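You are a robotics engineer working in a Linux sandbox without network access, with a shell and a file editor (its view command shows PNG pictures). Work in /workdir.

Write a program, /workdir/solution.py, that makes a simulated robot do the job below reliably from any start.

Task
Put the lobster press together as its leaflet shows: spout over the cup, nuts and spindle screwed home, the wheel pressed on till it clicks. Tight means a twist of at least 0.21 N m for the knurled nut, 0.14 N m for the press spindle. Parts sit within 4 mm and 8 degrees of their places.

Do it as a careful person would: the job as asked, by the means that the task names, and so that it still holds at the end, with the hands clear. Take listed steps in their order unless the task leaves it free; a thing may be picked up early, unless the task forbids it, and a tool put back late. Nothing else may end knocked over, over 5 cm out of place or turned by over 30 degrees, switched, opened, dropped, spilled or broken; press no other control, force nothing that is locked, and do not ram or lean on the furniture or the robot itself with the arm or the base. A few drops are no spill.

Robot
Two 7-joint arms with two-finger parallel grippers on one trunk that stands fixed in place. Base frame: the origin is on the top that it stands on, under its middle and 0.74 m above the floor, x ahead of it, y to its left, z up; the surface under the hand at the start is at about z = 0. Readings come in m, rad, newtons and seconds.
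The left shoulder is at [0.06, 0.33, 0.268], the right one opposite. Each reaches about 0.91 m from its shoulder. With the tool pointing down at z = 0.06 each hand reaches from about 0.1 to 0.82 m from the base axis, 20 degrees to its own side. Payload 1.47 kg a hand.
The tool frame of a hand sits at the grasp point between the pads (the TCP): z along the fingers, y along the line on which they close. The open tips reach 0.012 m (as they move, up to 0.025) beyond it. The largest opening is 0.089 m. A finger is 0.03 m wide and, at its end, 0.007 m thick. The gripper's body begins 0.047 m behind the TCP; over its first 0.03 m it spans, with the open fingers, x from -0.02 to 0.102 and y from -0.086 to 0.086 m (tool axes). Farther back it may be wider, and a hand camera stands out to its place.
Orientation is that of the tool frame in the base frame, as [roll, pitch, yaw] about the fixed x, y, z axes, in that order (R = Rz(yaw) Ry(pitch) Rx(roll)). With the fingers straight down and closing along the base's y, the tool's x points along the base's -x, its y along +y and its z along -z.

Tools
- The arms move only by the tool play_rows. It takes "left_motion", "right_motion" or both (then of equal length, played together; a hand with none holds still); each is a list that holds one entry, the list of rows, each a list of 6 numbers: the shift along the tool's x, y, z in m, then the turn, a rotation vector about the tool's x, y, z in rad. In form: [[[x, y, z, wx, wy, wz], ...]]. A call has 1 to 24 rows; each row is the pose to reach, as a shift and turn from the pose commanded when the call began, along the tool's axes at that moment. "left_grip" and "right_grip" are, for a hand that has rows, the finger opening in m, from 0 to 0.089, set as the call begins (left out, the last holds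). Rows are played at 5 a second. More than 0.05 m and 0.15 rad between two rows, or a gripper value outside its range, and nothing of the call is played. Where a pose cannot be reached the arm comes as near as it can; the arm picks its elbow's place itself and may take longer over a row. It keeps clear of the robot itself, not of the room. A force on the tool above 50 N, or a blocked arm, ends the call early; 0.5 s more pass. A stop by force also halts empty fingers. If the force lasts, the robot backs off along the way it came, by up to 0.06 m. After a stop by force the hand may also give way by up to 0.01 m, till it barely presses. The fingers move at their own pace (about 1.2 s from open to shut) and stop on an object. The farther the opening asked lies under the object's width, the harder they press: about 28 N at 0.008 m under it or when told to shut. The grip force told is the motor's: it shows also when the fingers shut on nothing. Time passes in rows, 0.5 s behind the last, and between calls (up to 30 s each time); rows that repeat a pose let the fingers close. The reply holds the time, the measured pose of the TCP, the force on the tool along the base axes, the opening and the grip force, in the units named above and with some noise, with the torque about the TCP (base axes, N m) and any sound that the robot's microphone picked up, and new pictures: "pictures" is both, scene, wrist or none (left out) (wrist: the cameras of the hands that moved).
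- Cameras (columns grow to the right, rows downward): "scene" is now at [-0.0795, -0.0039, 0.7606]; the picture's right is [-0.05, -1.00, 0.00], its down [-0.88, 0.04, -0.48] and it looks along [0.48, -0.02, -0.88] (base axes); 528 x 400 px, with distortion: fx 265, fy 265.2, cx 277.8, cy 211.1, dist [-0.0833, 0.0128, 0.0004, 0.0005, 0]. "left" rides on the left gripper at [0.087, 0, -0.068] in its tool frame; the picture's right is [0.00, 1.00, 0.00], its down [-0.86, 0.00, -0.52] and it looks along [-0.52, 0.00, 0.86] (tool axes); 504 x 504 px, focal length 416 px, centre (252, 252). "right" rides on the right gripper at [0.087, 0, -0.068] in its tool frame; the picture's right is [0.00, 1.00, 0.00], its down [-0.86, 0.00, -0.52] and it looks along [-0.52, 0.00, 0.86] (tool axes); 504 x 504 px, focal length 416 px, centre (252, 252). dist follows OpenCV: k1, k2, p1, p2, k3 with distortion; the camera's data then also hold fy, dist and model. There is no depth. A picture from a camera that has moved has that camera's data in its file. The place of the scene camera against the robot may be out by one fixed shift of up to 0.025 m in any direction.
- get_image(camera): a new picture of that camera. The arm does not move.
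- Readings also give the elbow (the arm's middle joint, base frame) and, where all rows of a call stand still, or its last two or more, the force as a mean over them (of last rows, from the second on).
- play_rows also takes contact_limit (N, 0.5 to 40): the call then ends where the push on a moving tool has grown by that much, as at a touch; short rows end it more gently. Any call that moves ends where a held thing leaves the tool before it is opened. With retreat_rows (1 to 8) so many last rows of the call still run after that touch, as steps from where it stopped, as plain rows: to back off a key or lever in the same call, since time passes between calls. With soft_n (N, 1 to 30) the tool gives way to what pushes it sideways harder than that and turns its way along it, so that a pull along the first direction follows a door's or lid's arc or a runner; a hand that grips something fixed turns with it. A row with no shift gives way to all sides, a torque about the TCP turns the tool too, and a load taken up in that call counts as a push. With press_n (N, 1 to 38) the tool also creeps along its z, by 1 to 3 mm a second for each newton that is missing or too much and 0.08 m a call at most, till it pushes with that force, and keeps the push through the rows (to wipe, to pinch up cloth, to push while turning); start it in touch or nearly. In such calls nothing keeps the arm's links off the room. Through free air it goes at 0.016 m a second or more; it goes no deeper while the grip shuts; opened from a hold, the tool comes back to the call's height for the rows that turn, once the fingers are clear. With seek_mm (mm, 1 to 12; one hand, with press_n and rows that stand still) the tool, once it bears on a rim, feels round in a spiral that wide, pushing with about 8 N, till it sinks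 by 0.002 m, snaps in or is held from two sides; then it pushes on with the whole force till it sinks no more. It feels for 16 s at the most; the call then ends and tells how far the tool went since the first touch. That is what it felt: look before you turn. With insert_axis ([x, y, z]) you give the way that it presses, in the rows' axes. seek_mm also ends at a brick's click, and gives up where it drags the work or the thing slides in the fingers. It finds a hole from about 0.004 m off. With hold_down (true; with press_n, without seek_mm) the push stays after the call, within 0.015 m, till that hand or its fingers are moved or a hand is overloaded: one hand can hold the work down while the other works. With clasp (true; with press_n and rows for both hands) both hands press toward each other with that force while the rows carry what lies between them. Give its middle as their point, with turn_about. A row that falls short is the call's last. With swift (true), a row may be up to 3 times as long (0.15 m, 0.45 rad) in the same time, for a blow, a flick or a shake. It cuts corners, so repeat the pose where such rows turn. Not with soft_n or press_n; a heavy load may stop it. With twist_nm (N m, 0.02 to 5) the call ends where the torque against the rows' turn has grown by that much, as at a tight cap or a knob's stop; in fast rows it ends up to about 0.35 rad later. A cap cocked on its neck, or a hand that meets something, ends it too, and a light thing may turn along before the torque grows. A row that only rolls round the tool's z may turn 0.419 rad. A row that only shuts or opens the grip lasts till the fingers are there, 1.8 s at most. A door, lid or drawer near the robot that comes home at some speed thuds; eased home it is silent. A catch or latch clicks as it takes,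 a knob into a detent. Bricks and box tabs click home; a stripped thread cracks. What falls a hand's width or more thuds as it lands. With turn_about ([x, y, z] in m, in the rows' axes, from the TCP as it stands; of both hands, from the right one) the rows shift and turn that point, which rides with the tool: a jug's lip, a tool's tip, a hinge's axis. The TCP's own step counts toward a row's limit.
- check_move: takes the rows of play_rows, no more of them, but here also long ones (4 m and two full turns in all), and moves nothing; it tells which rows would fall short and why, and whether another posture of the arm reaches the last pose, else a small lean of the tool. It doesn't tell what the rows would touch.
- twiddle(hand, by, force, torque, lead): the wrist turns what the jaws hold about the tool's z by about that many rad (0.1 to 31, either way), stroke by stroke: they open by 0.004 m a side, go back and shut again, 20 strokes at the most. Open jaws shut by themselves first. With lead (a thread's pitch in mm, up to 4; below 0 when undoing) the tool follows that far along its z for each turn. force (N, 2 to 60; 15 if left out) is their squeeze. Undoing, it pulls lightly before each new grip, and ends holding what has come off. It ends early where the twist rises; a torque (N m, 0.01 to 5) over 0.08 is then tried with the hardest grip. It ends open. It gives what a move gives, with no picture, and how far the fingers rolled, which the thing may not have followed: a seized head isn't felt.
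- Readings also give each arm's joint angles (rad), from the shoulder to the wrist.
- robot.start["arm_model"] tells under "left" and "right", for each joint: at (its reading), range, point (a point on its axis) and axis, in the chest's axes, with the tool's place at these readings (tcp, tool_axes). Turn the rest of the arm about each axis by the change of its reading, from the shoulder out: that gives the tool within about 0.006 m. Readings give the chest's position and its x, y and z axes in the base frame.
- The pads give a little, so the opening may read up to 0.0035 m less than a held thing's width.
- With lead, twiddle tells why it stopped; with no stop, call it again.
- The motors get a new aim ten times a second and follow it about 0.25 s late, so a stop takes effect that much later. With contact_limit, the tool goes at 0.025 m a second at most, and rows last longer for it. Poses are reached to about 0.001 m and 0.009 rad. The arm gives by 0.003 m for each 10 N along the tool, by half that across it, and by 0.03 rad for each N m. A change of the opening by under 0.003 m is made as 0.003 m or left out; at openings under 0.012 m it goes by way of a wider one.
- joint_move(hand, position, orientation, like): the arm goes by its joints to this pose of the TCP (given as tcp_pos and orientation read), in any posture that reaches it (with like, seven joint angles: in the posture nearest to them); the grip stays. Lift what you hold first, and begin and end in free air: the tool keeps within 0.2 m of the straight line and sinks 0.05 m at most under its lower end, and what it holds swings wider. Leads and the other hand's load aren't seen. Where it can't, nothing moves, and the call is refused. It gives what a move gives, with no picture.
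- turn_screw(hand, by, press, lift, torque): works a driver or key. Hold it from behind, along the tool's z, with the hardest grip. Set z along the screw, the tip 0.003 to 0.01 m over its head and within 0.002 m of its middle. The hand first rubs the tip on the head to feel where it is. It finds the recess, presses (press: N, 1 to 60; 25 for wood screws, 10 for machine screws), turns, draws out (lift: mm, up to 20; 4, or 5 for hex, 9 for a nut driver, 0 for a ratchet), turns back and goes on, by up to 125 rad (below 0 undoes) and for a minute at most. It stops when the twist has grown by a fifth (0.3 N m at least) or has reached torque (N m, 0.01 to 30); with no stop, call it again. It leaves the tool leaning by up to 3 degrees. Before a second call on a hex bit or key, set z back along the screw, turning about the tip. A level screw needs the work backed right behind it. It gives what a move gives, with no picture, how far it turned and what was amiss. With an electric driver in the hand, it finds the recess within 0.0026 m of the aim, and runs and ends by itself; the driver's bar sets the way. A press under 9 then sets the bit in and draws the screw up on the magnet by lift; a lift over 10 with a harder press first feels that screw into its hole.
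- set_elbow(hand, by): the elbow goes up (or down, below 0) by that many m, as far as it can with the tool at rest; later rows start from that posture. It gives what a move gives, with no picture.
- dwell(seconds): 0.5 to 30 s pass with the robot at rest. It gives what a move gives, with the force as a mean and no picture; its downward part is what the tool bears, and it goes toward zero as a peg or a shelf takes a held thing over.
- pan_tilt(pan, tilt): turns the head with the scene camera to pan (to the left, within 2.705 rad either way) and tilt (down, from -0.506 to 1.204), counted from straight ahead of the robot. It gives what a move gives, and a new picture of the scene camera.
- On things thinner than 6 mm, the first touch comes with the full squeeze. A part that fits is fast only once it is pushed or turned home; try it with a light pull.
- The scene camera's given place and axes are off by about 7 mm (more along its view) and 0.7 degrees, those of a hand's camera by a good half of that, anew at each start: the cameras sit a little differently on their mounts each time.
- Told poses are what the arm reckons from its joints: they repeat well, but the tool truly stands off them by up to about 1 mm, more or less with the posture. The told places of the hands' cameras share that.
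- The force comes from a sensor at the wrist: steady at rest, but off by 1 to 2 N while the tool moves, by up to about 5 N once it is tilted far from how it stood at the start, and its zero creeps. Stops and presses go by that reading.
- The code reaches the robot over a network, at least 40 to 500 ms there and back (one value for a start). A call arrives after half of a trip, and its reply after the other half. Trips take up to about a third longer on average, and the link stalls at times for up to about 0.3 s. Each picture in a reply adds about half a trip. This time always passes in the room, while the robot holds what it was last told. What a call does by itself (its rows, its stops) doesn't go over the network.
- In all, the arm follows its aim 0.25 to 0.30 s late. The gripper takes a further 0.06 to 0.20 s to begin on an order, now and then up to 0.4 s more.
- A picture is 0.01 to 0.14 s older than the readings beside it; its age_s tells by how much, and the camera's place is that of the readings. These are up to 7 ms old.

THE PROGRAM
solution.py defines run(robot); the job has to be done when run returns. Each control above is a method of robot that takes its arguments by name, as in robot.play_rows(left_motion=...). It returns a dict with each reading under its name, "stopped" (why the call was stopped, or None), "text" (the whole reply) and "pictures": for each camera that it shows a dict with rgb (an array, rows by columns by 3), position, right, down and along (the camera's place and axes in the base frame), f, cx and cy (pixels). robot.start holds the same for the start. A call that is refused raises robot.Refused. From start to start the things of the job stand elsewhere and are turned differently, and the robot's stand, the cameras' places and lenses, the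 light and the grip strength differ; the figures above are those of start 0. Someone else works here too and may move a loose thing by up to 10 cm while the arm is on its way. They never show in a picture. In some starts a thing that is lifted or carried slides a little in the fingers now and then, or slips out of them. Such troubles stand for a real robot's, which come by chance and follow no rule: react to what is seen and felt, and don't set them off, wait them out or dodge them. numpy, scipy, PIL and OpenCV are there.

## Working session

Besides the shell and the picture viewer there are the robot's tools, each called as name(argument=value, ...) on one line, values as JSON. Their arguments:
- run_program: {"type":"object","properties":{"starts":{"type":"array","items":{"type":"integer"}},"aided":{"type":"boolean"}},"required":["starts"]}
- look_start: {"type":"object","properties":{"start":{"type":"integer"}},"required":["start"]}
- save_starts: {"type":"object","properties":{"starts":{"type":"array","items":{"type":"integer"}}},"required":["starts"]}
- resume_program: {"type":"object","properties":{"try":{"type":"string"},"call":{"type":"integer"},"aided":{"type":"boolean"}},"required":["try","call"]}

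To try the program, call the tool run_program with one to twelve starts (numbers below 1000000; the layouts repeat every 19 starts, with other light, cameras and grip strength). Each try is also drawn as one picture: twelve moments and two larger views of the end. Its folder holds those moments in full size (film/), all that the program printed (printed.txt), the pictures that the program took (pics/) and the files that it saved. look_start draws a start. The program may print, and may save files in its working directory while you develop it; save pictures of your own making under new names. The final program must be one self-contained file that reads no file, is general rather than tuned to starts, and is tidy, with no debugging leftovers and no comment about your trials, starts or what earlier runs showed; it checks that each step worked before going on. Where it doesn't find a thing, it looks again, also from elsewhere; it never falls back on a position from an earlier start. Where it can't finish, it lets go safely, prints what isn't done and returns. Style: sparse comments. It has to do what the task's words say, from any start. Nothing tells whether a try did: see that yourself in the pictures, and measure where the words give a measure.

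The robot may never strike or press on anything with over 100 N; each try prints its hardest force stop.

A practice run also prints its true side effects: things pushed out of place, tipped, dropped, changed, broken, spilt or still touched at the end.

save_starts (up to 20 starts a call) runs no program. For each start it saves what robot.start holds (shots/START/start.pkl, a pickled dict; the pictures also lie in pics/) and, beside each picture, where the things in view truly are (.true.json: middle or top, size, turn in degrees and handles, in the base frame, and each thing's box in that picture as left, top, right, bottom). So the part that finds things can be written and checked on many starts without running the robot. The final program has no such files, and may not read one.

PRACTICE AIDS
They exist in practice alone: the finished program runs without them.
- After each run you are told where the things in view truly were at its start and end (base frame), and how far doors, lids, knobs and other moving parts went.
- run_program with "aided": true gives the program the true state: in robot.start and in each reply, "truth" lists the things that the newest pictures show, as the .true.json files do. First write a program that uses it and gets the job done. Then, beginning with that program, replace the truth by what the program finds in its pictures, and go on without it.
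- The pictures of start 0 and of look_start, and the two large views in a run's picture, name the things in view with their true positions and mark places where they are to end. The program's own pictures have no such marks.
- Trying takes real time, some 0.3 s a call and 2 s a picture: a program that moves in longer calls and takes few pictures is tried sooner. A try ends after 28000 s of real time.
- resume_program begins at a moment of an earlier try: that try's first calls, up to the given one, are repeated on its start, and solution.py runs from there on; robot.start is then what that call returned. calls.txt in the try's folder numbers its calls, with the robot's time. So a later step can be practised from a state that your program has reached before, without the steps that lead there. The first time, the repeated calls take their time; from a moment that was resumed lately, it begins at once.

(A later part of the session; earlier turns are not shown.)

```bash
cd /workdir; cat src/c_vision.py src/d_kin.py src/e_world.py
```

```text
# ---------------------------------------------------------------- pictures

def tip_depth(gap):
    """How far the fingertips stand out beyond the tool point at this opening."""
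    return float(np.interp(gap, [0, 0.02, 0.032, 0.05, 0.07, 0.089], [24.5, 25, 24.7, 22.6, 18.6, 12.1])) * MM


def finger_blocks(gap):
    half, tip = gap / 2 / MM, tip_depth(gap) / MM
    sizes = [((-15, half, tip - 42), (15.5, half + 7.8, tip)),
             ((-8, half + 6, tip - 45), (8, half + 13, tip - 10)),
             ((-15, half + 2, tip - 75), (15, half + 21, tip - 39)),
             ((-8, half + 15, tip - 80), (8, half + 45, tip - 46))]
    return [Block(low, high, frame=Pose(R=np.diag([1.0, side, 1.0]))) for side in (-1, 1) for low, high in sizes]


def told_pose(picture):
    return Pose(picture["position"], np.array([picture[k] for k in ("right", "down", "along")]).T)


def sample(image, uv):
    uv = uv.astype(np.float32)
    return cv2.remap(image, uv[..., 0], uv[..., 1], cv2.INTER_CUBIC, borderMode=cv2.BORDER_REPLICATE)


class View:
    """A picture with its camera's pose, its edge field and its colour classes."""

    def __init__(self, picture, pose):
        self.rgb, self.f, self.pose = np.ascontiguousarray(picture["rgb"]), picture["f"], pose
        self.centre = vec(picture["cx"], picture["cy"]) - 0.5
        self.frame = np.ones(self.rgb.shape[:2], np.uint8)
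        if "dist" in picture:
            self.straighten(picture)
        self.frame[:3] = self.frame[-3:] = self.frame[:, :3] = self.frame[:, -3:] = 0
        self.free, self.vote_maps, self.tool, self.gap = self.frame, {}, None, None
        self.analyse()

    def mount_on(self, tool, mount, gap):
        self.tool, self.gap, self.pose, self.free = tool, gap, tool @ mount, self.frame.copy()
        for block in finger_blocks(gap):
            self.blank(tool(block.corners()), 3)

    def straighten(self, picture):
        lens = np.array([[self.f, 0, self.centre[0]], [0, picture.get("fy", self.f), self.centre[1]], [0, 0, 1]])
        self.f, self.centre = self.f * 1.4, self.centre * 1.5
        plain = np.array([[self.f, 0, self.centre[0]], [0, self.f, self.centre[1]], [0, 0, 1]])
        size = tuple(int(1.5 * n) for n in self.rgb.shape[1::-1])
        maps = cv2.initUndistortRectifyMap(lens, np.array(picture["dist"], float), None, plain, size, cv2.CV_32FC1)
        self.rgb = cv2.remap(self.rgb, *maps, cv2.INTER_CUBIC, borderMode=cv2.BORDER_REPLICATE)
        self.frame = cv2.remap(self.frame, *maps, cv2.INTER_NEAREST)

    def blank(self, points, margin):
        """Leaves out the part of the picture that a convex body covers."""
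        ahead = points[self.pose.local(points)[:, 2] > 0.02]
        if len(ahead) > 2:
            hull = cv2.convexHull(self.project(ahead).round().astype(np.int32))
            cv2.fillConvexPoly(self.free, hull, 0)
            cv2.polylines(self.free, [hull], True, 0, 2 * margin)

    def analyse(self):
        image = cv2.GaussianBlur(self.rgb.astype(np.float32), (0, 0), 0.8)
        light = image.mean(2)
        plain = (np.ptp(image, axis=2) < 0.22 * light) & (light > 50) & (light < 235)
        if plain.sum() > 500:
            white = np.median(image[plain] / light[plain, None], 0)
            image = image / white
        red, green, blue = image.transpose(2, 0, 1)
        self.field = np.zeros(light.shape + (2,), np.float32)
        for layer in (light, 0.5 * (red + green) - blue, red - green):
            layer = layer - 0.7 * cv2.GaussianBlur(layer, (0, 0), 4)
            gx, gy = (cv2.Scharr(layer, cv2.CV_32F, *d, scale=1 / 32) for d in ((1, 0), (0, 1)))
            self.field += np.dstack([gx * gx - gy * gy, 2 * gx * gy])
        self.field /= (cv2.GaussianBlur(light, (0, 0), 10)[..., None] + 60) ** 2
        self.grain = max(0.006, 2.6 * math.sqrt(np.percentile(norm(self.field)[self.free > 0], 35)))
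        self.light, self.yellow, self.red = light, np.log((green + 8) / (blue + 8)), np.log((red + 8) / (green + 8))

    def votes(self, slack):
        """For eight edge directions, how much each pixel speaks for such an edge within `slack` pixels."""
        if slack not in self.vote_maps:
            energy = norm(self.field)
            ridge = energy >= 0.75 * cv2.dilate(energy, np.ones((3, 3)))
            disc = cv2.getStructuringElement(cv2.MORPH_ELLIPSE, (2 * slack + 1,) * 2)
            maps = []
            for a in np.arange(8) * math.pi / 4:
                agreement = np.maximum(self.field @ np.float32([math.cos(a), math.sin(a)]) / (energy + 1e-12), 0)
                near = cv2.dilate(ridge * agreement ** 3 * energy / (energy + np.float32(self.grain ** 2)), disc)
                near = cv2.GaussianBlur(near, (0, 0), 0.5 * slack)
                maps.append(near - 0.12 - 0.6 * cv2.blur(near, (41, 41)))
            self.vote_maps[slack] = np.array(maps, np.float32)
        return self.vote_maps[slack]

    def project(self, points):
        d = self.pose.local(points)
        return self.centre + self.f * d[..., :2] / np.maximum(d[..., 2:], 0.01)

    def ray(self, uv):
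        uv = (np.asarray(uv, float) - self.centre) / self.f
        return np.concatenate([uv, np.ones_like(uv[..., :1])], -1) @ self.pose.R.T

    def at_height(self, uv, z):
        way = self.ray(uv)
        return self.pose.p + way * ((z - self.pose.p[2]) / np.minimum(way[..., 2:], -0.05))

    def shows(self, points):
        u, v = np.moveaxis(self.project(points).round().astype(int), -1, 0)
        rows, columns = self.free.shape
        return self.free[np.clip(v, 0, rows - 1), np.clip(u, 0, columns - 1)] > 0


class Trace:
    """A shape's visible edges in one view, with the picture's edges that lie across each."""

    def __init__(self, view, shape, pose, width, others=(), keep=None):
        points, along = shape.edges(pose.local(view.pose.p))
        if keep is not None:
            points, along = points[keep(points)], along[keep(points)]
        self.view, self.total = view, len(points)
        seen = view.shows(pose(points))
        for other in others:
            seen[seen] = ~other.hides(pose(points[seen]), view.pose.p)
        self.points, along = points[seen], along[seen]
        self.uv = view.project(pose(self.points))
        tangent = view.project(pose(self.points + along * 1e-4)) - self.uv
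        self.weight = np.minimum(norm(tangent) / 1e-4 * shape.step / 3, 1.0)
        tangent = unit(tangent)
        self.normal = tangent[:, ::-1] * [-1, 1]
        s = np.arange(-width - 0.5, width + 0.6, 0.5)
        self.offset = self.strength = np.zeros((0, len(s) - 2))
        if not seen.any():
            return
        across = self.uv[:, None] + s[:, None] * self.normal[:, None]
        field = sum(sample(view.field, across + t * tangent[:, None]) for t in (-1.2, 0, 1.2)) / 3
        nx, ny = self.normal.T
        energy = np.maximum(field[..., 0] * (nx * nx - ny * ny)[:, None] + field[..., 1] * (2 * nx * ny)[:, None], 0)
        before, here, after = energy[:, :-2], energy[:, 1:-1], energy[:, 2:]
        peak = (here > before) & (here >= after)
        self.offset = s[1:-1] + 0.25 * peak * (before - after) / np.minimum(before - 2 * here + after, -1e-12)
        halo = 0.2 * (cv2.dilate(here, np.ones((1, 17))) - here)
        self.strength = peak * here / (here + halo + view.grain ** 2)

    def shift(self, pose):
        return np.einsum("ij,ij->i", self.view.project(pose(self.points)) - self.uv, self.normal)

    def pull(self, shift, spread):
        """How far each edge point should move, and how much that counts."""
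        d = self.offset - shift[:, None]
        w = self.strength ** 2 * np.exp(-0.5 * (d / spread) ** 2)
        total = w.sum(1) + 1e-9
        return (w * d).sum(1) / total, self.weight * total / (total + 0.25)

    def support(self, pose):
        d = self.offset - self.shift(pose)[:, None]
        return (self.strength * np.exp(-0.5 * (d / 0.9) ** 2)).max(1, initial=0)


def nudged(pose, about, x):
    """The pose moved by x[:3] and turned by x[3:] about a point."""
    return pose.turned(rot(x[3:]), about).shifted(x[:3])


def settle(traces, slopes, start, spreads):
    """Robust least squares for unknowns with a unit prior, given how each trace shifts with them."""
    x = start.copy()
    for spread in spreads:
        H, g = np.eye(len(x)), -x
        for trace, J in zip(traces, slopes):
            d, w = trace.pull(J @ (x - start), spread)
            w = w * 0.25 / spread ** 2
            H, g = H + (J.T * w) @ J, g + J.T @ (w * d)
        x = x + np.linalg.solve(H, g)
    return x


def fit(views, shape, pose, loose, width=5.0, others=(), frame=np.eye(3), keep=None, about=None):
    """Lays a shape on the edges in the views; `loose` is the expected error in the frame's six directions."""
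    about = pose(shape.middle) if about is None else about
    basis = np.kron(np.eye(2), frame) * loose
    x = np.zeros(6)
    for spreads in ([0.6 * width, 0.45 * width, 0.3 * width], [0.35 * width, 1.5, 1.2], [1.0, 0.8, 0.8]):
        now = nudged(pose, about, basis @ x)
        traces = [Trace(v, shape, now, math.ceil(2.2 * spreads[0] + 1), others, keep) for v in views]
        probes = [nudged(pose, about, basis @ (x + 0.01 * e)) for e in np.eye(6)]
        slopes = [np.stack([t.shift(p) for p in probes], 1) / 0.01 for t in traces]
        x = settle(traces, slopes, x, np.repeat(spreads, 2))
    thing = Thing(shape, nudged(pose, about, basis @ x))
    weights, supports = np.array([(t.weight.sum(), t.weight @ t.support(thing.pose)) for t in traces]).T
    thing.score, thing.scores = supports.sum() / (weights.sum() + 2), supports / (weights + 2)
    thing.evidence = (supports - 0.45 * weights).sum()
    if shape.telltale:
        marks = np.concatenate([t.support(thing.pose)[shape.telltale(t.points)] for t in traces])
        thing.score = min(thing.score, 0.15 + marks.sum() / (len(marks) + 2))
    thing.seen = sum(len(t.points) for t in traces) / max(1, sum(t.total for t in traces))
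    return thing


def scan(view, votes, pose, edges, shifts):
    """For each shift of the posed edges, how much the votes speak for them."""
    points, along = edges
    _, rows, columns = votes.shape
    tangent = view.project(pose(points + 1e-3 * along)) - view.project(pose(points))
    weight = np.minimum(norm(tangent) / (norm(tangent).max() * 0.7), 1).astype(np.float32)
    layer = np.round(np.arctan2(tangent[:, 0], -tangent[:, 1]) * 8 / math.pi).astype(np.int32) % 8
    x, y, z = (shifts @ view.pose.R).astype(np.float32).T[:, :, None] + view.pose.local(pose(points)).astype(np.float32).T[:, None]
    scale = view.f / np.maximum(z, 0.01)
    u = np.clip(x * scale + float(view.centre[0] + 0.5), 0, columns - 1).astype(np.int32)
    v = np.clip(y * scale + float(view.centre[1] + 0.5), 0, rows - 1).astype(np.int32)
    return votes.ravel()[(layer * rows + v) * columns + u] @ weight / weight.sum()


def sweep(view, shape, rests, centre, reach, free, slack=2, count=3, floor=None):
    """Slides a shape over the bench in each resting pose; gives the poses with the most edges behind them."""
    votes = view.votes(slack) * free
    cell = 1.1 * slack * norm(view.pose.p - centre) / view.f
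    side = min(40, math.ceil(2 * reach / cell))
    spread = (np.arange(side) - (side - 1) / 2) * cell
    square = np.stack(np.meshgrid(spread, spread, [0.0]), -1).reshape(-1, 3)
    tiles = math.ceil(2 * reach / (side * cell) - 0.01)
    found = []
    for i in np.ndindex(tiles, tiles):
        middle = centre * [1, 1, 0] + vec(*(np.array(i) - (tiles - 1) / 2), 0) * side * cell
        tile = square + UP * (floor(middle + square)[:, None] if floor else 0)
        tile = tile[~np.isnan(tile[:, 2])]
        if not view.shows(middle + tile + rests[0](shape.middle)).any():
            continue
        for rest in rests:
            pose = rest.shifted(middle)
            score = scan(view, votes, pose, shape.sketch(pose.local(view.pose.p)), tile)
            for _ in range(2):
                best = score.argmax()
                found.append((float(score[best]), pose, tile[best]))
                score[norm(tile - tile[best]) < 0.015] = -1
    kept = []
    for score, pose, shift in sorted(found, key=lambda f: -f[0]):
        thing = Thing(shape, pose.shifted(shift), score)
        if all(norm(thing.middle - k.middle) > 0.015 for k in kept):
            kept.append(thing)
        if len(kept) == count:
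            break
    return kept

# ---------------------------------------------------------------- arms

# Link, place at zero joint angles (from the foot of the right arm) and radius, in mm.
LINK_BALLS = np.array([
    (0, 0, 0, 40, 50), (0, 0, 0, 105, 50), (0, 0, 0, 170, 50), (0, 0, 0, 268, 52), (0, 0, 45, 268, 50),
    (1, 0, 80, 268, 53), (1, 0, 80, 330, 53), (1, 0, 80, 385, 53), (1, 0, 0, 385, 52),
    (2, 0, 0, 450, 48), (2, 12, 10, 510, 48), (2, 45, 15, 561, 52), (2, 52, -30, 561, 45),
    (3, 52, -80, 561, 48), (3, 15, -60, 605, 46), (3, -25, -40, 640, 46), (3, -25, 0, 650, 50),
    (3, -25, 0, 710, 48), (4, -25, 0, 765, 48), (4, -25, -45, 830, 39), (4, -25, -60, 903, 43),
    (5, -25, 0, 903, 45), (5, -101, 0, 895, 50), (5, -101, 0, 950, 43)], float)
TRUNK_BALLS = slice(0, 9)
WRIST_BALLS = slice(21, 24)


class Arm:
    def __init__(self, model, chest):
        self.limits = np.array(model["range"])
        self.axes, self.points = unit(np.array(model["axis"])), np.array(model["point"]) + chest
        R, t = self.frames(-np.array([model["at"]]))
        R, t = R[0], t[0]
        self.axes = np.einsum("jab,jb->ja", R, self.axes)
        self.points = np.einsum("jab,jb->ja", R, self.points) + t
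        self.zero = Pose(t[6], R[6]) @ Pose(model["tcp"] + chest, np.array(model["tool_axes"]).T)
        self.foot = self.points[0] * [1, 1, 0]
        self.side = np.sign(self.foot[1])
        self.link = LINK_BALLS[:, 0].astype(int)
        self.centres = LINK_BALLS[:, 1:4] * [MM, -self.side * MM, MM] + self.foot
        self.radii = LINK_BALLS[:, 4] * MM

    def frames(self, q):
        """Each link's displacement from its place at zero angles, for a batch of postures."""
        turns = rot((q[:, :, None] * self.axes).reshape(-1, 3)).reshape(-1, 7, 3, 3)
        shifts = self.points - np.einsum("njab,jb->nja", turns, self.points)
        for j in range(1, 7):
            shifts[:, j] = shifts[:, j - 1] + np.einsum("nab,nb->na", turns[:, j - 1], shifts[:, j])
            turns[:, j] = turns[:, j - 1] @ turns[:, j]
        return turns, shifts

    def tools(self, q):
        R, t = self.frames(q)
        return R[:, 6] @ self.zero.p + t[:, 6], R[:, 6] @ self.zero.R

    def tool(self, q):
        p, R = self.tools(q[None])
        return Pose(p[0], R[0])

    def balls(self, q):
        R, t = self.frames(q)
        return np.einsum("nkab,kb->nka", R[:, self.link], self.centres) + t[:, self.link]

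    def solve(self, pose, seeds, hold_elbow=False, rounds=12):
        """Damped least squares from each seed; returns the postures and which of them are valid."""
        q = np.array(seeds, float)
        for i in range(rounds + 1):
            R, t = self.frames(q)
            p = R[:, 6] @ self.zero.p + t[:, 6]
            miss = np.c_[pose.p - p, 0.3 * rotvec(pose.R @ (R[:, 6] @ self.zero.R).transpose(0, 2, 1))]
            if i == rounds or norm(miss).max() < 2e-5:
                break
            axes = np.einsum("njab,jb->nja", R, self.axes)
            points = np.einsum("njab,jb->nja", R, self.points) + t
            J = np.concatenate([np.cross(axes, p[:, None] - points), 0.3 * axes], 2)
            if hold_elbow:
                J[:, 2] = 0
            H = J.transpose(0, 2, 1) @ J + np.eye(6) * (1e-5 + 0.02 * norm(miss) ** 2)[:, None, None]
            step = (J @ np.linalg.solve(H, miss[:, :, None]))[:, :, 0]
            q += step / np.maximum(1, np.abs(step).max(1) / 0.6)[:, None]
        if hold_elbow:
            q[:, 0::2] = wrap(q[:, 0::2])
        return q, (norm(miss) < 3e-4) & (self.slack(q) > 0.03)

    def slack(self, q):
        return np.minimum(q - self.limits[:, 0], self.limits[:, 1] - q).min(-1)

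    def postures(self, pose):
        """Elbow-up postures that reach the pose, spread over the elbow's swing."""
        swings = np.arange(-1.6, 1.61, 0.2)
        d = pose.p - 0.25 * pose.axis - self.foot
        bearing = -self.side * math.atan2(d[1], d[0])
        seeds = np.tile(vec(0, -0.4, 0, 2.1, 0, 1.4, 0), (len(swings), 1))
        if norm(d[:2]) > 0.5:
            seeds[:, [1, 3]] = 0.5, 1.4
        seeds[:, 2], seeds[:, 0] = swings, bearing - swings
        x = np.einsum("nab,a->nb", self.tools(seeds)[1], pose.R[:, 0])
        seeds[:, 6] = np.arctan2(x[:, 1], x[:, 0]) * (self.axes[6] @ self.zero.axis)
        q, good = self.solve(pose, seeds, hold_elbow=True, rounds=20)
        return q[good]

    def follow(self, q, poses):
        """The postures that straight moves through the poses lead to, or None."""
        path = []
        for pose in poses:
            found, good = self.solve(pose, [q])
            if not good[0]:
                return None
            q = found[0]
            path.append(q)



# ---------------------------------------------------------------- what is where

CAMERA = vec(0.087, 0, -0.068)
MAST = Thing(Shape("mast", [Lathe([(0, 0), (57, 0), (57, 100), (0, 100)]), Block((-100, -26, 75), (86, 26, 125)),
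                            Tube([(0, 0, 110), (-100, 0, 560), (-100, 0, 760)], 40)], [], math.tau, 8), Pose())
# The room as seen from the press, which is fixed to the bench: side wall, back wall, end of the bench.
SIDE_WALL, BACK_WALL, BENCH_END = -0.595, 0.36, 0.62
BENCH_FRONT = -0.08


class Balls:
    def __init__(self, centres, radii):
        self.centres, self.radii = centres, radii

    def __add__(self, other):
        return Balls(np.concatenate([self.centres, other.centres], -2), np.r_[self.radii, other.radii])

    def at(self, *poses):
        return Balls(np.array([pose(self.centres) for pose in poses]), self.radii)

    def distance(self, points):
        nearest = 9.0
        for centre, radius in zip(self.centres.reshape(-1, 3), self.radii):
            nearest = np.minimum(nearest, norm(points - centre) - radius)
        return nearest

    def hides(self, points, eye):
        way, offsets = points - eye, self.centres.reshape(-1, 3) - eye
        s = np.clip(way @ offsets.T / (norm(way) ** 2)[:, None], 0, 1)
        return (norm(s[..., None] * way[:, None] - offsets) < self.radii).any(1)


def gripper_balls(gap, fingers=True):
    half, tip = gap / 2 / MM, tip_depth(gap) / MM
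    out, back = (np.interp(gap, [0, 0.032, 0.089], v) for v in ([54, 68, 88], [-40, -47, -68]))
    side = [(0, out - 10, back - 3, 14), (0, (out + 30) / 2, (back - 93) / 2, 14), (5, 11, -69, 23), (5, 32, -69, 23),
            (3, 22, -100, 35), (0, 17, -130, 40), (-44, 9, -96, 19), (-44, 9, -112, 19), (0, 12, -172, 44)]
    side += [(x, half + 12, tip - 48, 12) for x in (-5, 5)] + [(0, (half + out) / 2, (tip + back - 51) / 2, 13)]
    if fingers:
        side += [(x, half + 3.25, tip - z, 3.3) for x in (-12.7, -6.3, 0, 6.3, 12.7) for z in (3.3, 9, 16, 24, 33)]
        side += [(x, half + 7.5, tip - z, 6) for x in (-3, 3) for z in (17, 28, 39)]
    side = np.array(side)
    balls = np.vstack([side, side * [1, -1, 1, 1], [(94, 0, -83, 24), (68, 0, -101, 11), (52, 0, -112, 11)]]) * MM
    return Balls(balls[:, :3], balls[:, 3])


class World:
    def __init__(self):
        self.base = self.board = self.leaflet = None
        self.loose, self.placed = [], []

    def things(self, but=None):
        known = [MAST, self.base, self.board, self.leaflet, *self.placed, *self.loose]
        return [t for t in known if t is not None and t is not but]

    def missing(self, shape):
        return KIT[shape] - sum(t.shape is shape for t in self.loose + self.placed)

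    def walls(self, points):
        x, y, z = np.moveaxis(self.base.pose.local(points), -1, 0)
        beyond = np.maximum(np.maximum(BENCH_END - y, z - 0.3), 0.14 - points[..., 0])
        return np.minimum(np.minimum(y - SIDE_WALL, BACK_WALL - x), beyond)

    def floor(self, points):
        """The height of the top under each point; NaN off the bench."""
        height = np.zeros(len(points))
        for thing in (self.board, self.base):
            if thing is not None:
                plate = thing.shape.solids[0]
                height[plate.distance(thing.pose.local(points * [1, 1, 0] + 0.005 * UP)) < 0] = plate.high[2]
        y = self.base.pose.local(points)[:, 1]
        return np.where((self.walls(points) > 0.01) & (y < BENCH_END) & (points[:, 0] > BENCH_FRONT), height, np.nan)

    def clearance(self, balls, but=None, also=()):
        """How far each set of balls stays from everything except the table top, up to 4 cm."""
        points, radii = balls.centres, np.broadcast_to(balls.radii, balls.centres.shape[:-1])
        room = np.minimum(self.walls(points) - 0.012 - radii, 0.04)
        for thing in self.things(but):
            near = norm(points - thing.middle) < thing.shape.size + radii + 0.04
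            if near.any():
                spare = 0.006 if thing.shape is LEAFLET else 0.0
                room[near] = np.minimum(room[near], thing.distance(points[near]) - radii[near] - spare)
        for other in also:
            room = np.minimum(room, other.distance(points) - radii - 0.02)
        return room.min(-1)
```

```bash
cd /workdir; cat src/f_hand.py src/f_spot.py
```

```text
# ---------------------------------------------------------------- moving a hand

WIDE = 0.089
CRUISE = 0.125


class Setback(Exception):
    """A step didn't work out and may be tried afresh."""


class Moved(Setback):
    """A part lies otherwise than was planned for."""


class Lost(Setback):
    """A part is no longer where it was."""

    def __init__(self, shape, near, reason):
        super().__init__(reason)
        self.shape, self.near = shape, near


def glide(a, b, turn=None, pivot=None, step=0.036):
    """Rows from pose a to pose b, easing in and out; with a pivot the way bends round it."""
    quat = Rotation.from_matrix(b.R @ a.R.T).as_quat()
    twist = wrap(2 * math.atan2(quat[2], quat[3]))
    tilt = rotvec(yaw_rot(-twist) @ b.R @ a.R.T)
    turn = twist + math.tau * (turn or 0)
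    bend = 0.0 if pivot is None else wrap(math.atan2(*(b.p - pivot)[1::-1]) - math.atan2(*(a.p - pivot)[1::-1]))
    pivot = a.p if pivot is None else pivot
    first, last = a.p - pivot, yaw_rot(-bend) @ (b.p - pivot)
    length = norm(last - first) + abs(bend) * max(norm(first[:2]), norm(last[:2]))
    count = math.ceil(max(length / step, (abs(turn) + norm(tilt)) / 0.135) + 1e-6)
    pace = np.r_[0.35, 0.7, np.ones(count - 2), 0.65, 0.3] if count > 1 else np.array([0.65, 0.35])
    return [Pose(pivot + yaw_rot(s * bend) @ (first + s * (last - first)), yaw_rot(s * turn) @ rot(s * tilt) @ a.R)
            for s in np.cumsum(pace) / pace.sum()]


class Hand:
    def __init__(self, name, link, world):
        self.name, self.link, self.world = name, link, world
        self.arm = Arm(link.state["arm_model"][name], np.array(link.state["chest position"]))
        self.mount = self.pose.inv() @ told_pose(link.state["pictures"][name])
        self.held = self.other = self.site = self.lens = None
        self.parked, self.pinch = False, 0.0

    def reading(self, key):
        return np.array(self.link.state[f"{self.name}_{key}"], float)

    @property
    def pose(self):
        return Pose(self.reading("tcp_pos"), Rotation.from_euler("xyz", self.reading("orientation")).as_matrix())

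    @property
    def q(self):
        return self.reading("joint angles")

    @property
    def gap(self):
        return float(self.reading("finger_gap"))

    def body(self, q=None):
        q = self.q if q is None else q
        links = Balls(self.arm.balls(q[None]), self.arm.radii)
        return links + gripper_balls(WIDE, fingers=False).at(self.arm.tool(q))

    def trunk(self):
        return Balls(self.arm.balls(self.q[None])[:, TRUNK_BALLS], self.arm.radii[TRUNK_BALLS])

    def outline(self, gap=None):
        balls = gripper_balls(self.gap if gap is None else gap)
        if self.held is None:
            return balls
        return balls + Balls(self.held.dots, np.zeros(len(self.held.dots)))

    def play(self, poses, grip=None, **options):
        """Plays the poses as rows; gives the reason if the robot stopped early."""
        for i in range(0, len(poses), 24):
            back = self.pose.inv()
            rows = [[float(x) for x in (*d.p, *rotvec(d.R))] for d in (back @ pose for pose in poses[i:i + 24])]
            motion = {f"{self.name}_motion": [rows]}
            if grip is not None:
                motion[f"{self.name}_grip"] = float(min(grip, WIDE))
            self.parked = False
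            stopped = self.link.call("play_rows", **motion, **options).get("stopped")
            if self.held is not None and grip is None and (self.gap < self.pinch - 0.004 or "left the tool" in (stopped or "")):
                self.dropped()
            if stopped:
                return stopped
        return None

    def dropped(self):
        held, self.held = self.held, None
        raise Lost(held.shape, self.pose(held.middle), "slipped out of the fingers")

    def move(self, goal, step=0.03, **options):
        return self.play(glide(self.pose, goal, step=step), **options)

    def settle(self, goal):
        """Moves to the goal and takes out what is left of the error."""
        for _ in range(3):
            self.move(goal)
            shift, turn = self.pose.gap_to(goal)
            if shift < 0.0006 and turn < 0.006:
                break

    def sink(self, height, step, limit):
        """Goes straight down to a height, or until something pushes back."""
        start = self.pose
        count = max(2, math.ceil((start.p[2] - height) / step))
        return self.play([start.raised((height - start.p[2]) * (i + 1) / count) for i in range(count)], contact_limit=limit)

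    def seek(self, force, width):
        return self.play([self.pose] * 4, press_n=force, seek_mm=width, insert_axis=(-UP @ self.pose.R).tolist())

    def relax(self):
        """Gives way to the sideways force on the tool."""
        self.link.call("dwell", seconds=0.5)
        push = self.reading("contact_force") * [1, 1, 0]
        self.move(self.pose.shifted(np.clip(0.00015 * push, -0.002, 0.002) + 0.001 * UP))

    def grip(self, gap):
        self.play([self.pose], grip=gap)

    def look(self):
        picture = self.link.call("get_image", camera=self.name)["pictures"][self.name]
        view = View(picture, self.pose @ self.mount)
        view.mount_on(self.pose, self.mount, self.gap)
        view.robot = self.other.body() + self.trunk()
        return view

    def elbow_room(self, postures, other=None):
        """The least clearance of the arm's links in each posture, from the room and from the robot itself."""
        centres, radii = self.arm.balls(postures), self.arm.radii
        moving = slice(TRUNK_BALLS.stop, None)
        room = self.world.clearance(Balls(centres[:, moving], radii[moving]), also=[other or self.other.body()])
        room = np.minimum(room, (centres[:, moving, 2] - radii[moving]).min(1) - 0.02)
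        room = np.minimum(room, (self.world.walls(centres[:, 4:9] + UP) - radii[4:9]).min(1) + 0.005)
        p, R = self.arm.tools(postures)
        hand = gripper_balls(0.06, fingers=False)
        near = np.concatenate([centres[:, WRIST_BALLS], hand.centres @ R.transpose(0, 2, 1) + p[:, None]], 1)
        apart = norm(near[:, :, None] - centres[:, None, :13]) - radii[:13] - np.r_[radii[WRIST_BALLS], hand.radii][:, None]
        return np.minimum(room, apart.min((1, 2)) - 0.01)

    def posture_for(self, pose, other=None):
        """A roomy, relaxed posture that reaches the pose, with its cost."""
        postures = self.arm.postures(pose)
        if not len(postures):
            return None, math.inf
        room, slack = self.elbow_room(postures, other), self.arm.slack(postures)
        cost = 0.3 * np.abs(postures[:, 2]) + 40 * (0.04 - room) + 3 * np.maximum(0.45 - slack, 0)
        cost[(room < 0.005) | (slack < 0.08)] = math.inf
        return postures[cost.argmin()], cost.min()

    def ways(self, start, goal):
        """Candidate ways to the goal as (rise, crossing, descent), the shortest first."""
        top = max(start.p[2], goal.p[2])
        for height in (None, top, top + 0.06, top + 0.13, top + 0.22):
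            a, b = (x if height is None else x.raised(height - x.p[2]) for x in (start, goal))
            rise, descent = (glide(x, y) if norm(x.p - y.p) > 0.002 else [] for x, y in ((start, a), (b, goal)))
            for pivot in (None, self.arm.foot):
                for crossing in sorted((glide(a, b, turn, pivot) for turn in (0, -1, 1)), key=len)[:2]:
                    yield rise, crossing, descent

    def route(self, q, goal, onward=(), gap=None):
        """Rows that take the hand from posture q to the goal, clear of everything, such that it can go onward."""
        start, outline, other = self.pose, self.outline(gap), self.other.body()
        onward = [p for a, b in zip([goal, *onward], onward) for p in glide(a, b)]
        ends = outline.at(start, goal)
        end_room = self.world.clearance(ends, also=[other]).min()
        floor = min(CRUISE, ends.centres[..., 2].min() - 0.005) if norm((goal.p - start.p)[:2]) < 0.08 else CRUISE
        first = self.elbow_room(q[None])[0]
        for rise, crossing, descent in self.ways(start, goal):
            rows = rise + crossing + descent
            balls = outline.at(*rows)
            across = slice(len(rise), len(rise) + len(crossing))
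            if balls.centres[across, :, 2].min() < floor:
                continue
            room = self.world.clearance(balls, also=[other])
            if room[across].min() < np.clip(end_room - 0.002, 0.008, 0.022) or room.min() < min(end_room - 0.002, 0.003):
                continue
            postures = self.arm.follow(q, rows + onward)
            if postures is not None and self.elbow_room(postures).min() >= min(first - 0.002, 0.004):
                return rows
        return None

    def regroup(self, goal, onward, gap):
        """Swings the elbow, with the hand in place, to a posture from which there is a route."""
        pose, q, outline = self.pose, self.q, self.outline()
        for posture in sorted(self.arm.postures(pose), key=lambda p: abs(p[2]) + 0.3 * abs(p[2] - q[2])):
            between = np.linspace(q, posture, 12)
            hands = outline.at(*(self.arm.tool(p) for p in between))
            if (np.abs(posture - q).max() > 2.2 or self.elbow_room(between).min() < min(0.008, self.elbow_room(q[None])[0])
                    or self.world.clearance(hands).min() < 0.02 or hands.centres[..., 2].min() < 0.08
                    or self.route(posture, goal, onward, gap) is None):
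                continue
            if self.link.attempt("joint_move", hand=self.name, position=pose.p.tolist(), like=posture.tolist(),
                                 orientation=self.reading("orientation").tolist()):
                return self.route(self.q, goal, onward, gap)
        return None

    def travel(self, goal, onward=(), grip=None, detour=True):
        gap = None if grip is None else max(grip, self.gap)
        rows = self.route(self.q, goal, onward, gap) or self.regroup(goal, onward, gap)
        if rows is None and detour:
            self.park()
            return self.travel(goal, onward, grip, detour=False)
        if rows is None:
            raise Setback("no clear way for the arm")
        stopped = self.play(rows, grip=grip)
        if stopped or self.pose.gap_to(goal)[0] > 0.01:
            raise Setback(stopped or "the arm fell short")

    def parking(self):
        """Poses out of the other arm's way."""
        x, y = self.world.base.pose.p[:2]
        side = self.arm.side
        for out in (0.42, 0.36, 0.3):
            aside = max(y + SIDE_WALL + 0.17, side * max(side * y + out, out))
            ahead = math.sqrt(max(0.42 ** 2 - (aside - self.arm.foot[1]) ** 2, 0.2 ** 2))
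            for yaw in (1.6, -1.6, 2.4, -2.4):
                yield Pose((self.arm.foot[0] + ahead, aside, 0.41), tool_down(side * yaw))

    def parked_body(self):
        q = None if self.parked else self.posture_for(next(self.parking()), MAST)[0]
        return self.body(q)

    def park(self):
        if self.parked:
            return
        for pose in sorted(self.parking(), key=lambda p: self.pose.gap_to(p)[1] - 40 * self.arm.side * p.p[1]):
            try:
                self.travel(pose, detour=False)
                self.parked = True
                return
            except Setback:
                continue


class Link:
    """The robot's controls, with the newest of every reading."""

    def __init__(self, robot):
        self.robot, self.state, self.sounds = robot, dict(robot.start), []

    def call(self, control, **arguments):
        reply = getattr(self.robot, control)(**arguments)
        self.state.update(reply)
        self.sounds.append(str(reply.get("heard", "")))
        return reply

    def attempt(self, control, **arguments):
        try:
            return self.call(control, **arguments)
        except self.robot.Refused:
            return None


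# ---------------------------------------------------------------- telling parts in pictures

LYING_STILL = vec(0.004, 0.004, 0.0007, 0.002, 0.002, 0.05)
PROPPED = vec(0.004, 0.004, 0.004, 0.15, 0.15, 0.08)
SMALL_BRASS = (FOOT, NUT, SPINDLE)


def coloured_right(view, thing):
    seen = view.shows(thing.dots) & ~thing.hides(thing.dots, view.pose.p)
    stuffs = thing.shape.stuffs
    stuff = next(s for s in ("brass", "copper", "wood", "steel") if s in stuffs)
    u, v = view.project(thing.dots[seen & (stuffs == stuff)]).round().astype(int).T
    if len(u) < 3:
        return False
    yellow, red = view.yellow[v, u], view.red[v, u]
    brass, copper = np.mean(yellow - red > 0.2), np.mean((red > 0.33) & (red > 0.7 * yellow))
    return {"brass": brass > 0.25, "copper": copper > 0.3, "wood": np.mean(yellow > 0.15) > 0.5,
            "steel": brass < 0.4 and copper < 0.5}[stuff]


def parallax(views, point):
    ways = [point - view.pose.p for view in views]
    return max((angle(a, b) for a in ways for b in ways), default=0.0)


def convincing(thing):
    return thing.score > (0.52 if thing.shape in (COLUMN, WHEEL, SPINDLE) else 0.58)


class Spotter:
    """Finds the missing parts in the pictures that it is given. One seen from a single side is only a suspect."""

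    def __init__(self, world):
        self.world, self.views, self.suspects = world, [], []

    def unexplained(self, view):
        """The pixels that no known thing accounts for."""
        lens = copy.copy(view)
        lens.free = view.free.copy()
        for thing in self.world.things():
            if thing.shape in (BASE, BOARD):
                points = thing.pose(thing.shape.edges(thing.pose.local(view.pose.p))[0])
                for u, v in view.project(points[view.shows(points)]).round().astype(int).tolist():
                    cv2.circle(lens.free, (u, v), 3, 0, -1)
            else:
                for skin in thing.shape.skins:
                    lens.blank(thing.pose(skin), 2)
        return lens.free

    def witnesses(self, thing):
        """The views that show the thing best."""
        rated = []
        for view in self.views:
            seen, distance = view.shows(thing.dots), norm(thing.middle - view.pose.p)
            if seen.mean() > 0.3 and distance < 0.7:
                for cover in [view.robot, *self.world.things()]:
                    seen[seen] = ~cover.hides(thing.dots[seen], view.pose.p)
                if seen.mean() > (0.3 if thing.shape is BOARD else 0.5):
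                    rated.append((seen.mean() / distance, view))
        views = []
        for _, view in sorted(rated, key=lambda r: -r[0]):
            if all(parallax([view, other], thing.middle) > 0.08 for other in views):
                views.append(view)
        return views[:4]

    def overlap(self, thing, but=None):
        """How deep the thing reaches into the bench or into anything known."""
        near = [t for t in self.world.things(but) if norm(t.middle - thing.middle) < t.shape.size + thing.shape.size]
        twins = [0.01 for t in near if t.shape in KIT and norm(t.middle - thing.middle) < 0.02]
        return max([-thing.dots[:, 2].min(), *(-t.distance(thing.dots).min() for t in near), *twins])

    def with_spout(self, views, body):
        turned = [body.pose @ Pose(R=yaw_rot(a)) for a in np.arange(0, math.tau, 0.07)]
        traces = ([Trace(v, POT, pose, 2, keep=lambda p: p[:, 0] > 0.048) for v in views] for pose in turned)
        support = [sum(t.weight @ (t.support(pose) - 0.3) for t in some) for some, pose in zip(traces, turned)]
        support[0] += 2
        return Thing(POT, turned[np.argmax(support)])

    def laid_flat(self, thing):
        """The resting pose that is nearest to the thing's."""
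        shape, pose = thing.shape, thing.pose
        tip = min((0, *shape.tips), key=lambda t: abs(math.radians(t) - thing.tilt))
        aside = unit(pose.axis * [1, 1, 0] + 1e-9)
        R = swing(pose.axis, math.cos(math.radians(tip)) * UP + math.sin(math.radians(tip)) * aside) @ pose.R
        pose = Pose(thing.middle - R @ shape.middle, R)
        floor = 0.0 if shape is BOARD else np.nan_to_num(self.world.floor(thing.middle[None]))[0]
        return pose.raised(floor - pose(shape.skin)[:, 2].min())

    def refine(self, views, thing, width, but=None):
        """The best pose near the given one: lying flat or, if that tells clearly more, propped on something."""
        covers, shape = self.world.things(but), thing.shape
        flat = fit(views, shape, self.laid_flat(thing), LYING_STILL, width, covers)
        level = np.ptp(np.nan_to_num(self.world.floor(flat.dots))) < 0.001
        alone = all(t.distance(flat.dots + 0.006 * UP).min() > 0.002 for t in covers)
        if shape is BOARD or level and alone and flat.score > 0.64:
            return flat
        starts = [flat.pose, thing.pose]
        if shape.size < 0.04:
            starts += [flat.pose.turned(rot(0.45 * heading(a)), flat.middle).raised(0.004) for a in np.arange(6) * 1.05]
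        propped = [fit(views, shape, pose, PROPPED, width, covers) for pose in starts]
        propped = max(propped, key=lambda t: t.evidence - 5000 * max(0, self.overlap(t, but) - 0.002))
        plausible = self.overlap(propped, but) < 0.0025 and propped.score > flat.score + 0.05
        return propped if plausible or self.overlap(flat, but) > 0.002 else flat

    def hunches(self, view, shape, tips, centre, reach, free, count):
        """Poses that one view speaks for."""
        model = POT_BODY if shape is POT else shape
        slack = 3 if shape in (BRIDGE, BOARD) or len(tips) > 1 and shape not in SMALL_BRASS else 2
        pixel = norm(centre - view.pose.p) / view.f
        brass = cv2.blur(((view.yellow - view.red > 0.2) * free).astype(np.float32), (int(0.03 / pixel),) * 2)

        def floor(points):
            height = self.world.floor(points) * (shape is not BOARD)
            if shape in SMALL_BRASS:
                share = sample(brass, view.project(points + UP * (np.nan_to_num(height)[:, None] + 0.02))[None])[0]
                height[share < 0.1] = np.nan
            return height

        for hunch in sweep(view, model, model.rests(tips, 3 * slack * pixel), centre, reach, free, slack, count, floor):
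            if hunch.score > 0.17 and coloured_right(view, hunch) and self.overlap(hunch) < 0.009:
                loose = PROPPED if shape in (WHEEL, BRIDGE) else LYING_STILL
                found = fit([view], model, hunch.pose, loose, 4, [view.robot, *self.world.things()])
                if found.score > 0.45 and found.seen > 0.4:
                    yield Thing(shape, found.pose, found.score)

    def identify(self, view, hunch, free):
        """The best of all the readings of what lies there, judged in every view that shows it."""
        views, covers = self.witnesses(hunch) or [view], self.world.things()
        rivals = [hunch]
        if hunch.shape is POT:
            rivals = [self.with_spout(views, fit(views, POT_BODY, hunch.pose, LYING_STILL, 7, covers))]
        for shape in SMALL_BRASS if hunch.shape in SMALL_BRASS else ():
            place = view.at_height(view.project(hunch.middle), 0.02)
            for tip in (0, *shape.tips):
                rivals += self.hunches(view, shape, [tip], place, 0.025, free, 1)
        found = sorted((fit(views, r.shape, self.laid_flat(r), LYING_STILL, 7, covers) for r in rivals), key=lambda t: -t.evidence)
        best = max((self.refine(views, t, 6) for t in found[:3]), key=lambda t: t.evidence)
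        best.backers = [v for v, score in zip(views, best.scores) if score > 0.5]
        return best

    def wanted(self, shape):
        return self.world.board is None if shape is BOARD else self.world.missing(shape) > 0

    def study(self, view, upset=()):
        """Looks for everything that is missing; the `upset` shapes also lying down or upside down."""
        centre = view.at_height(view.centre - [0, 30], 0)
        for shape in filter(self.wanted, (BOARD, *KIT)):
            free, tried = self.unexplained(view), []
            tips = (0, *shape.tips) if shape in SMALL_BRASS or shape in upset else (0,)
            for hunch in self.hunches(view, shape, tips, centre, 0.3, free, 4):
                if not self.wanted(shape) or self.overlap(hunch) > 0.009 or any(norm(hunch.middle - p) < 0.025 for p in tried):
                    continue
                found = self.identify(view, hunch, free)
                if not convincing(found) or self.overlap(found) > 0.005 or not self.wanted(found.shape):
                    continue
                tried.append(found.middle)
                self.suspects = [s for s in self.suspects if s.shape is not found.shape or norm(s.middle - found.middle) > 0.03]
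                if parallax(found.backers, found.middle) < 0.22:
                    self.suspects.append(found)
                elif shape is BOARD:
                    self.world.board = found
                else:
                    self.world.loose.append(found)
        self.suspects = [s for s in self.suspects if self.wanted(s.shape) and self.overlap(s) < 0.005]
```

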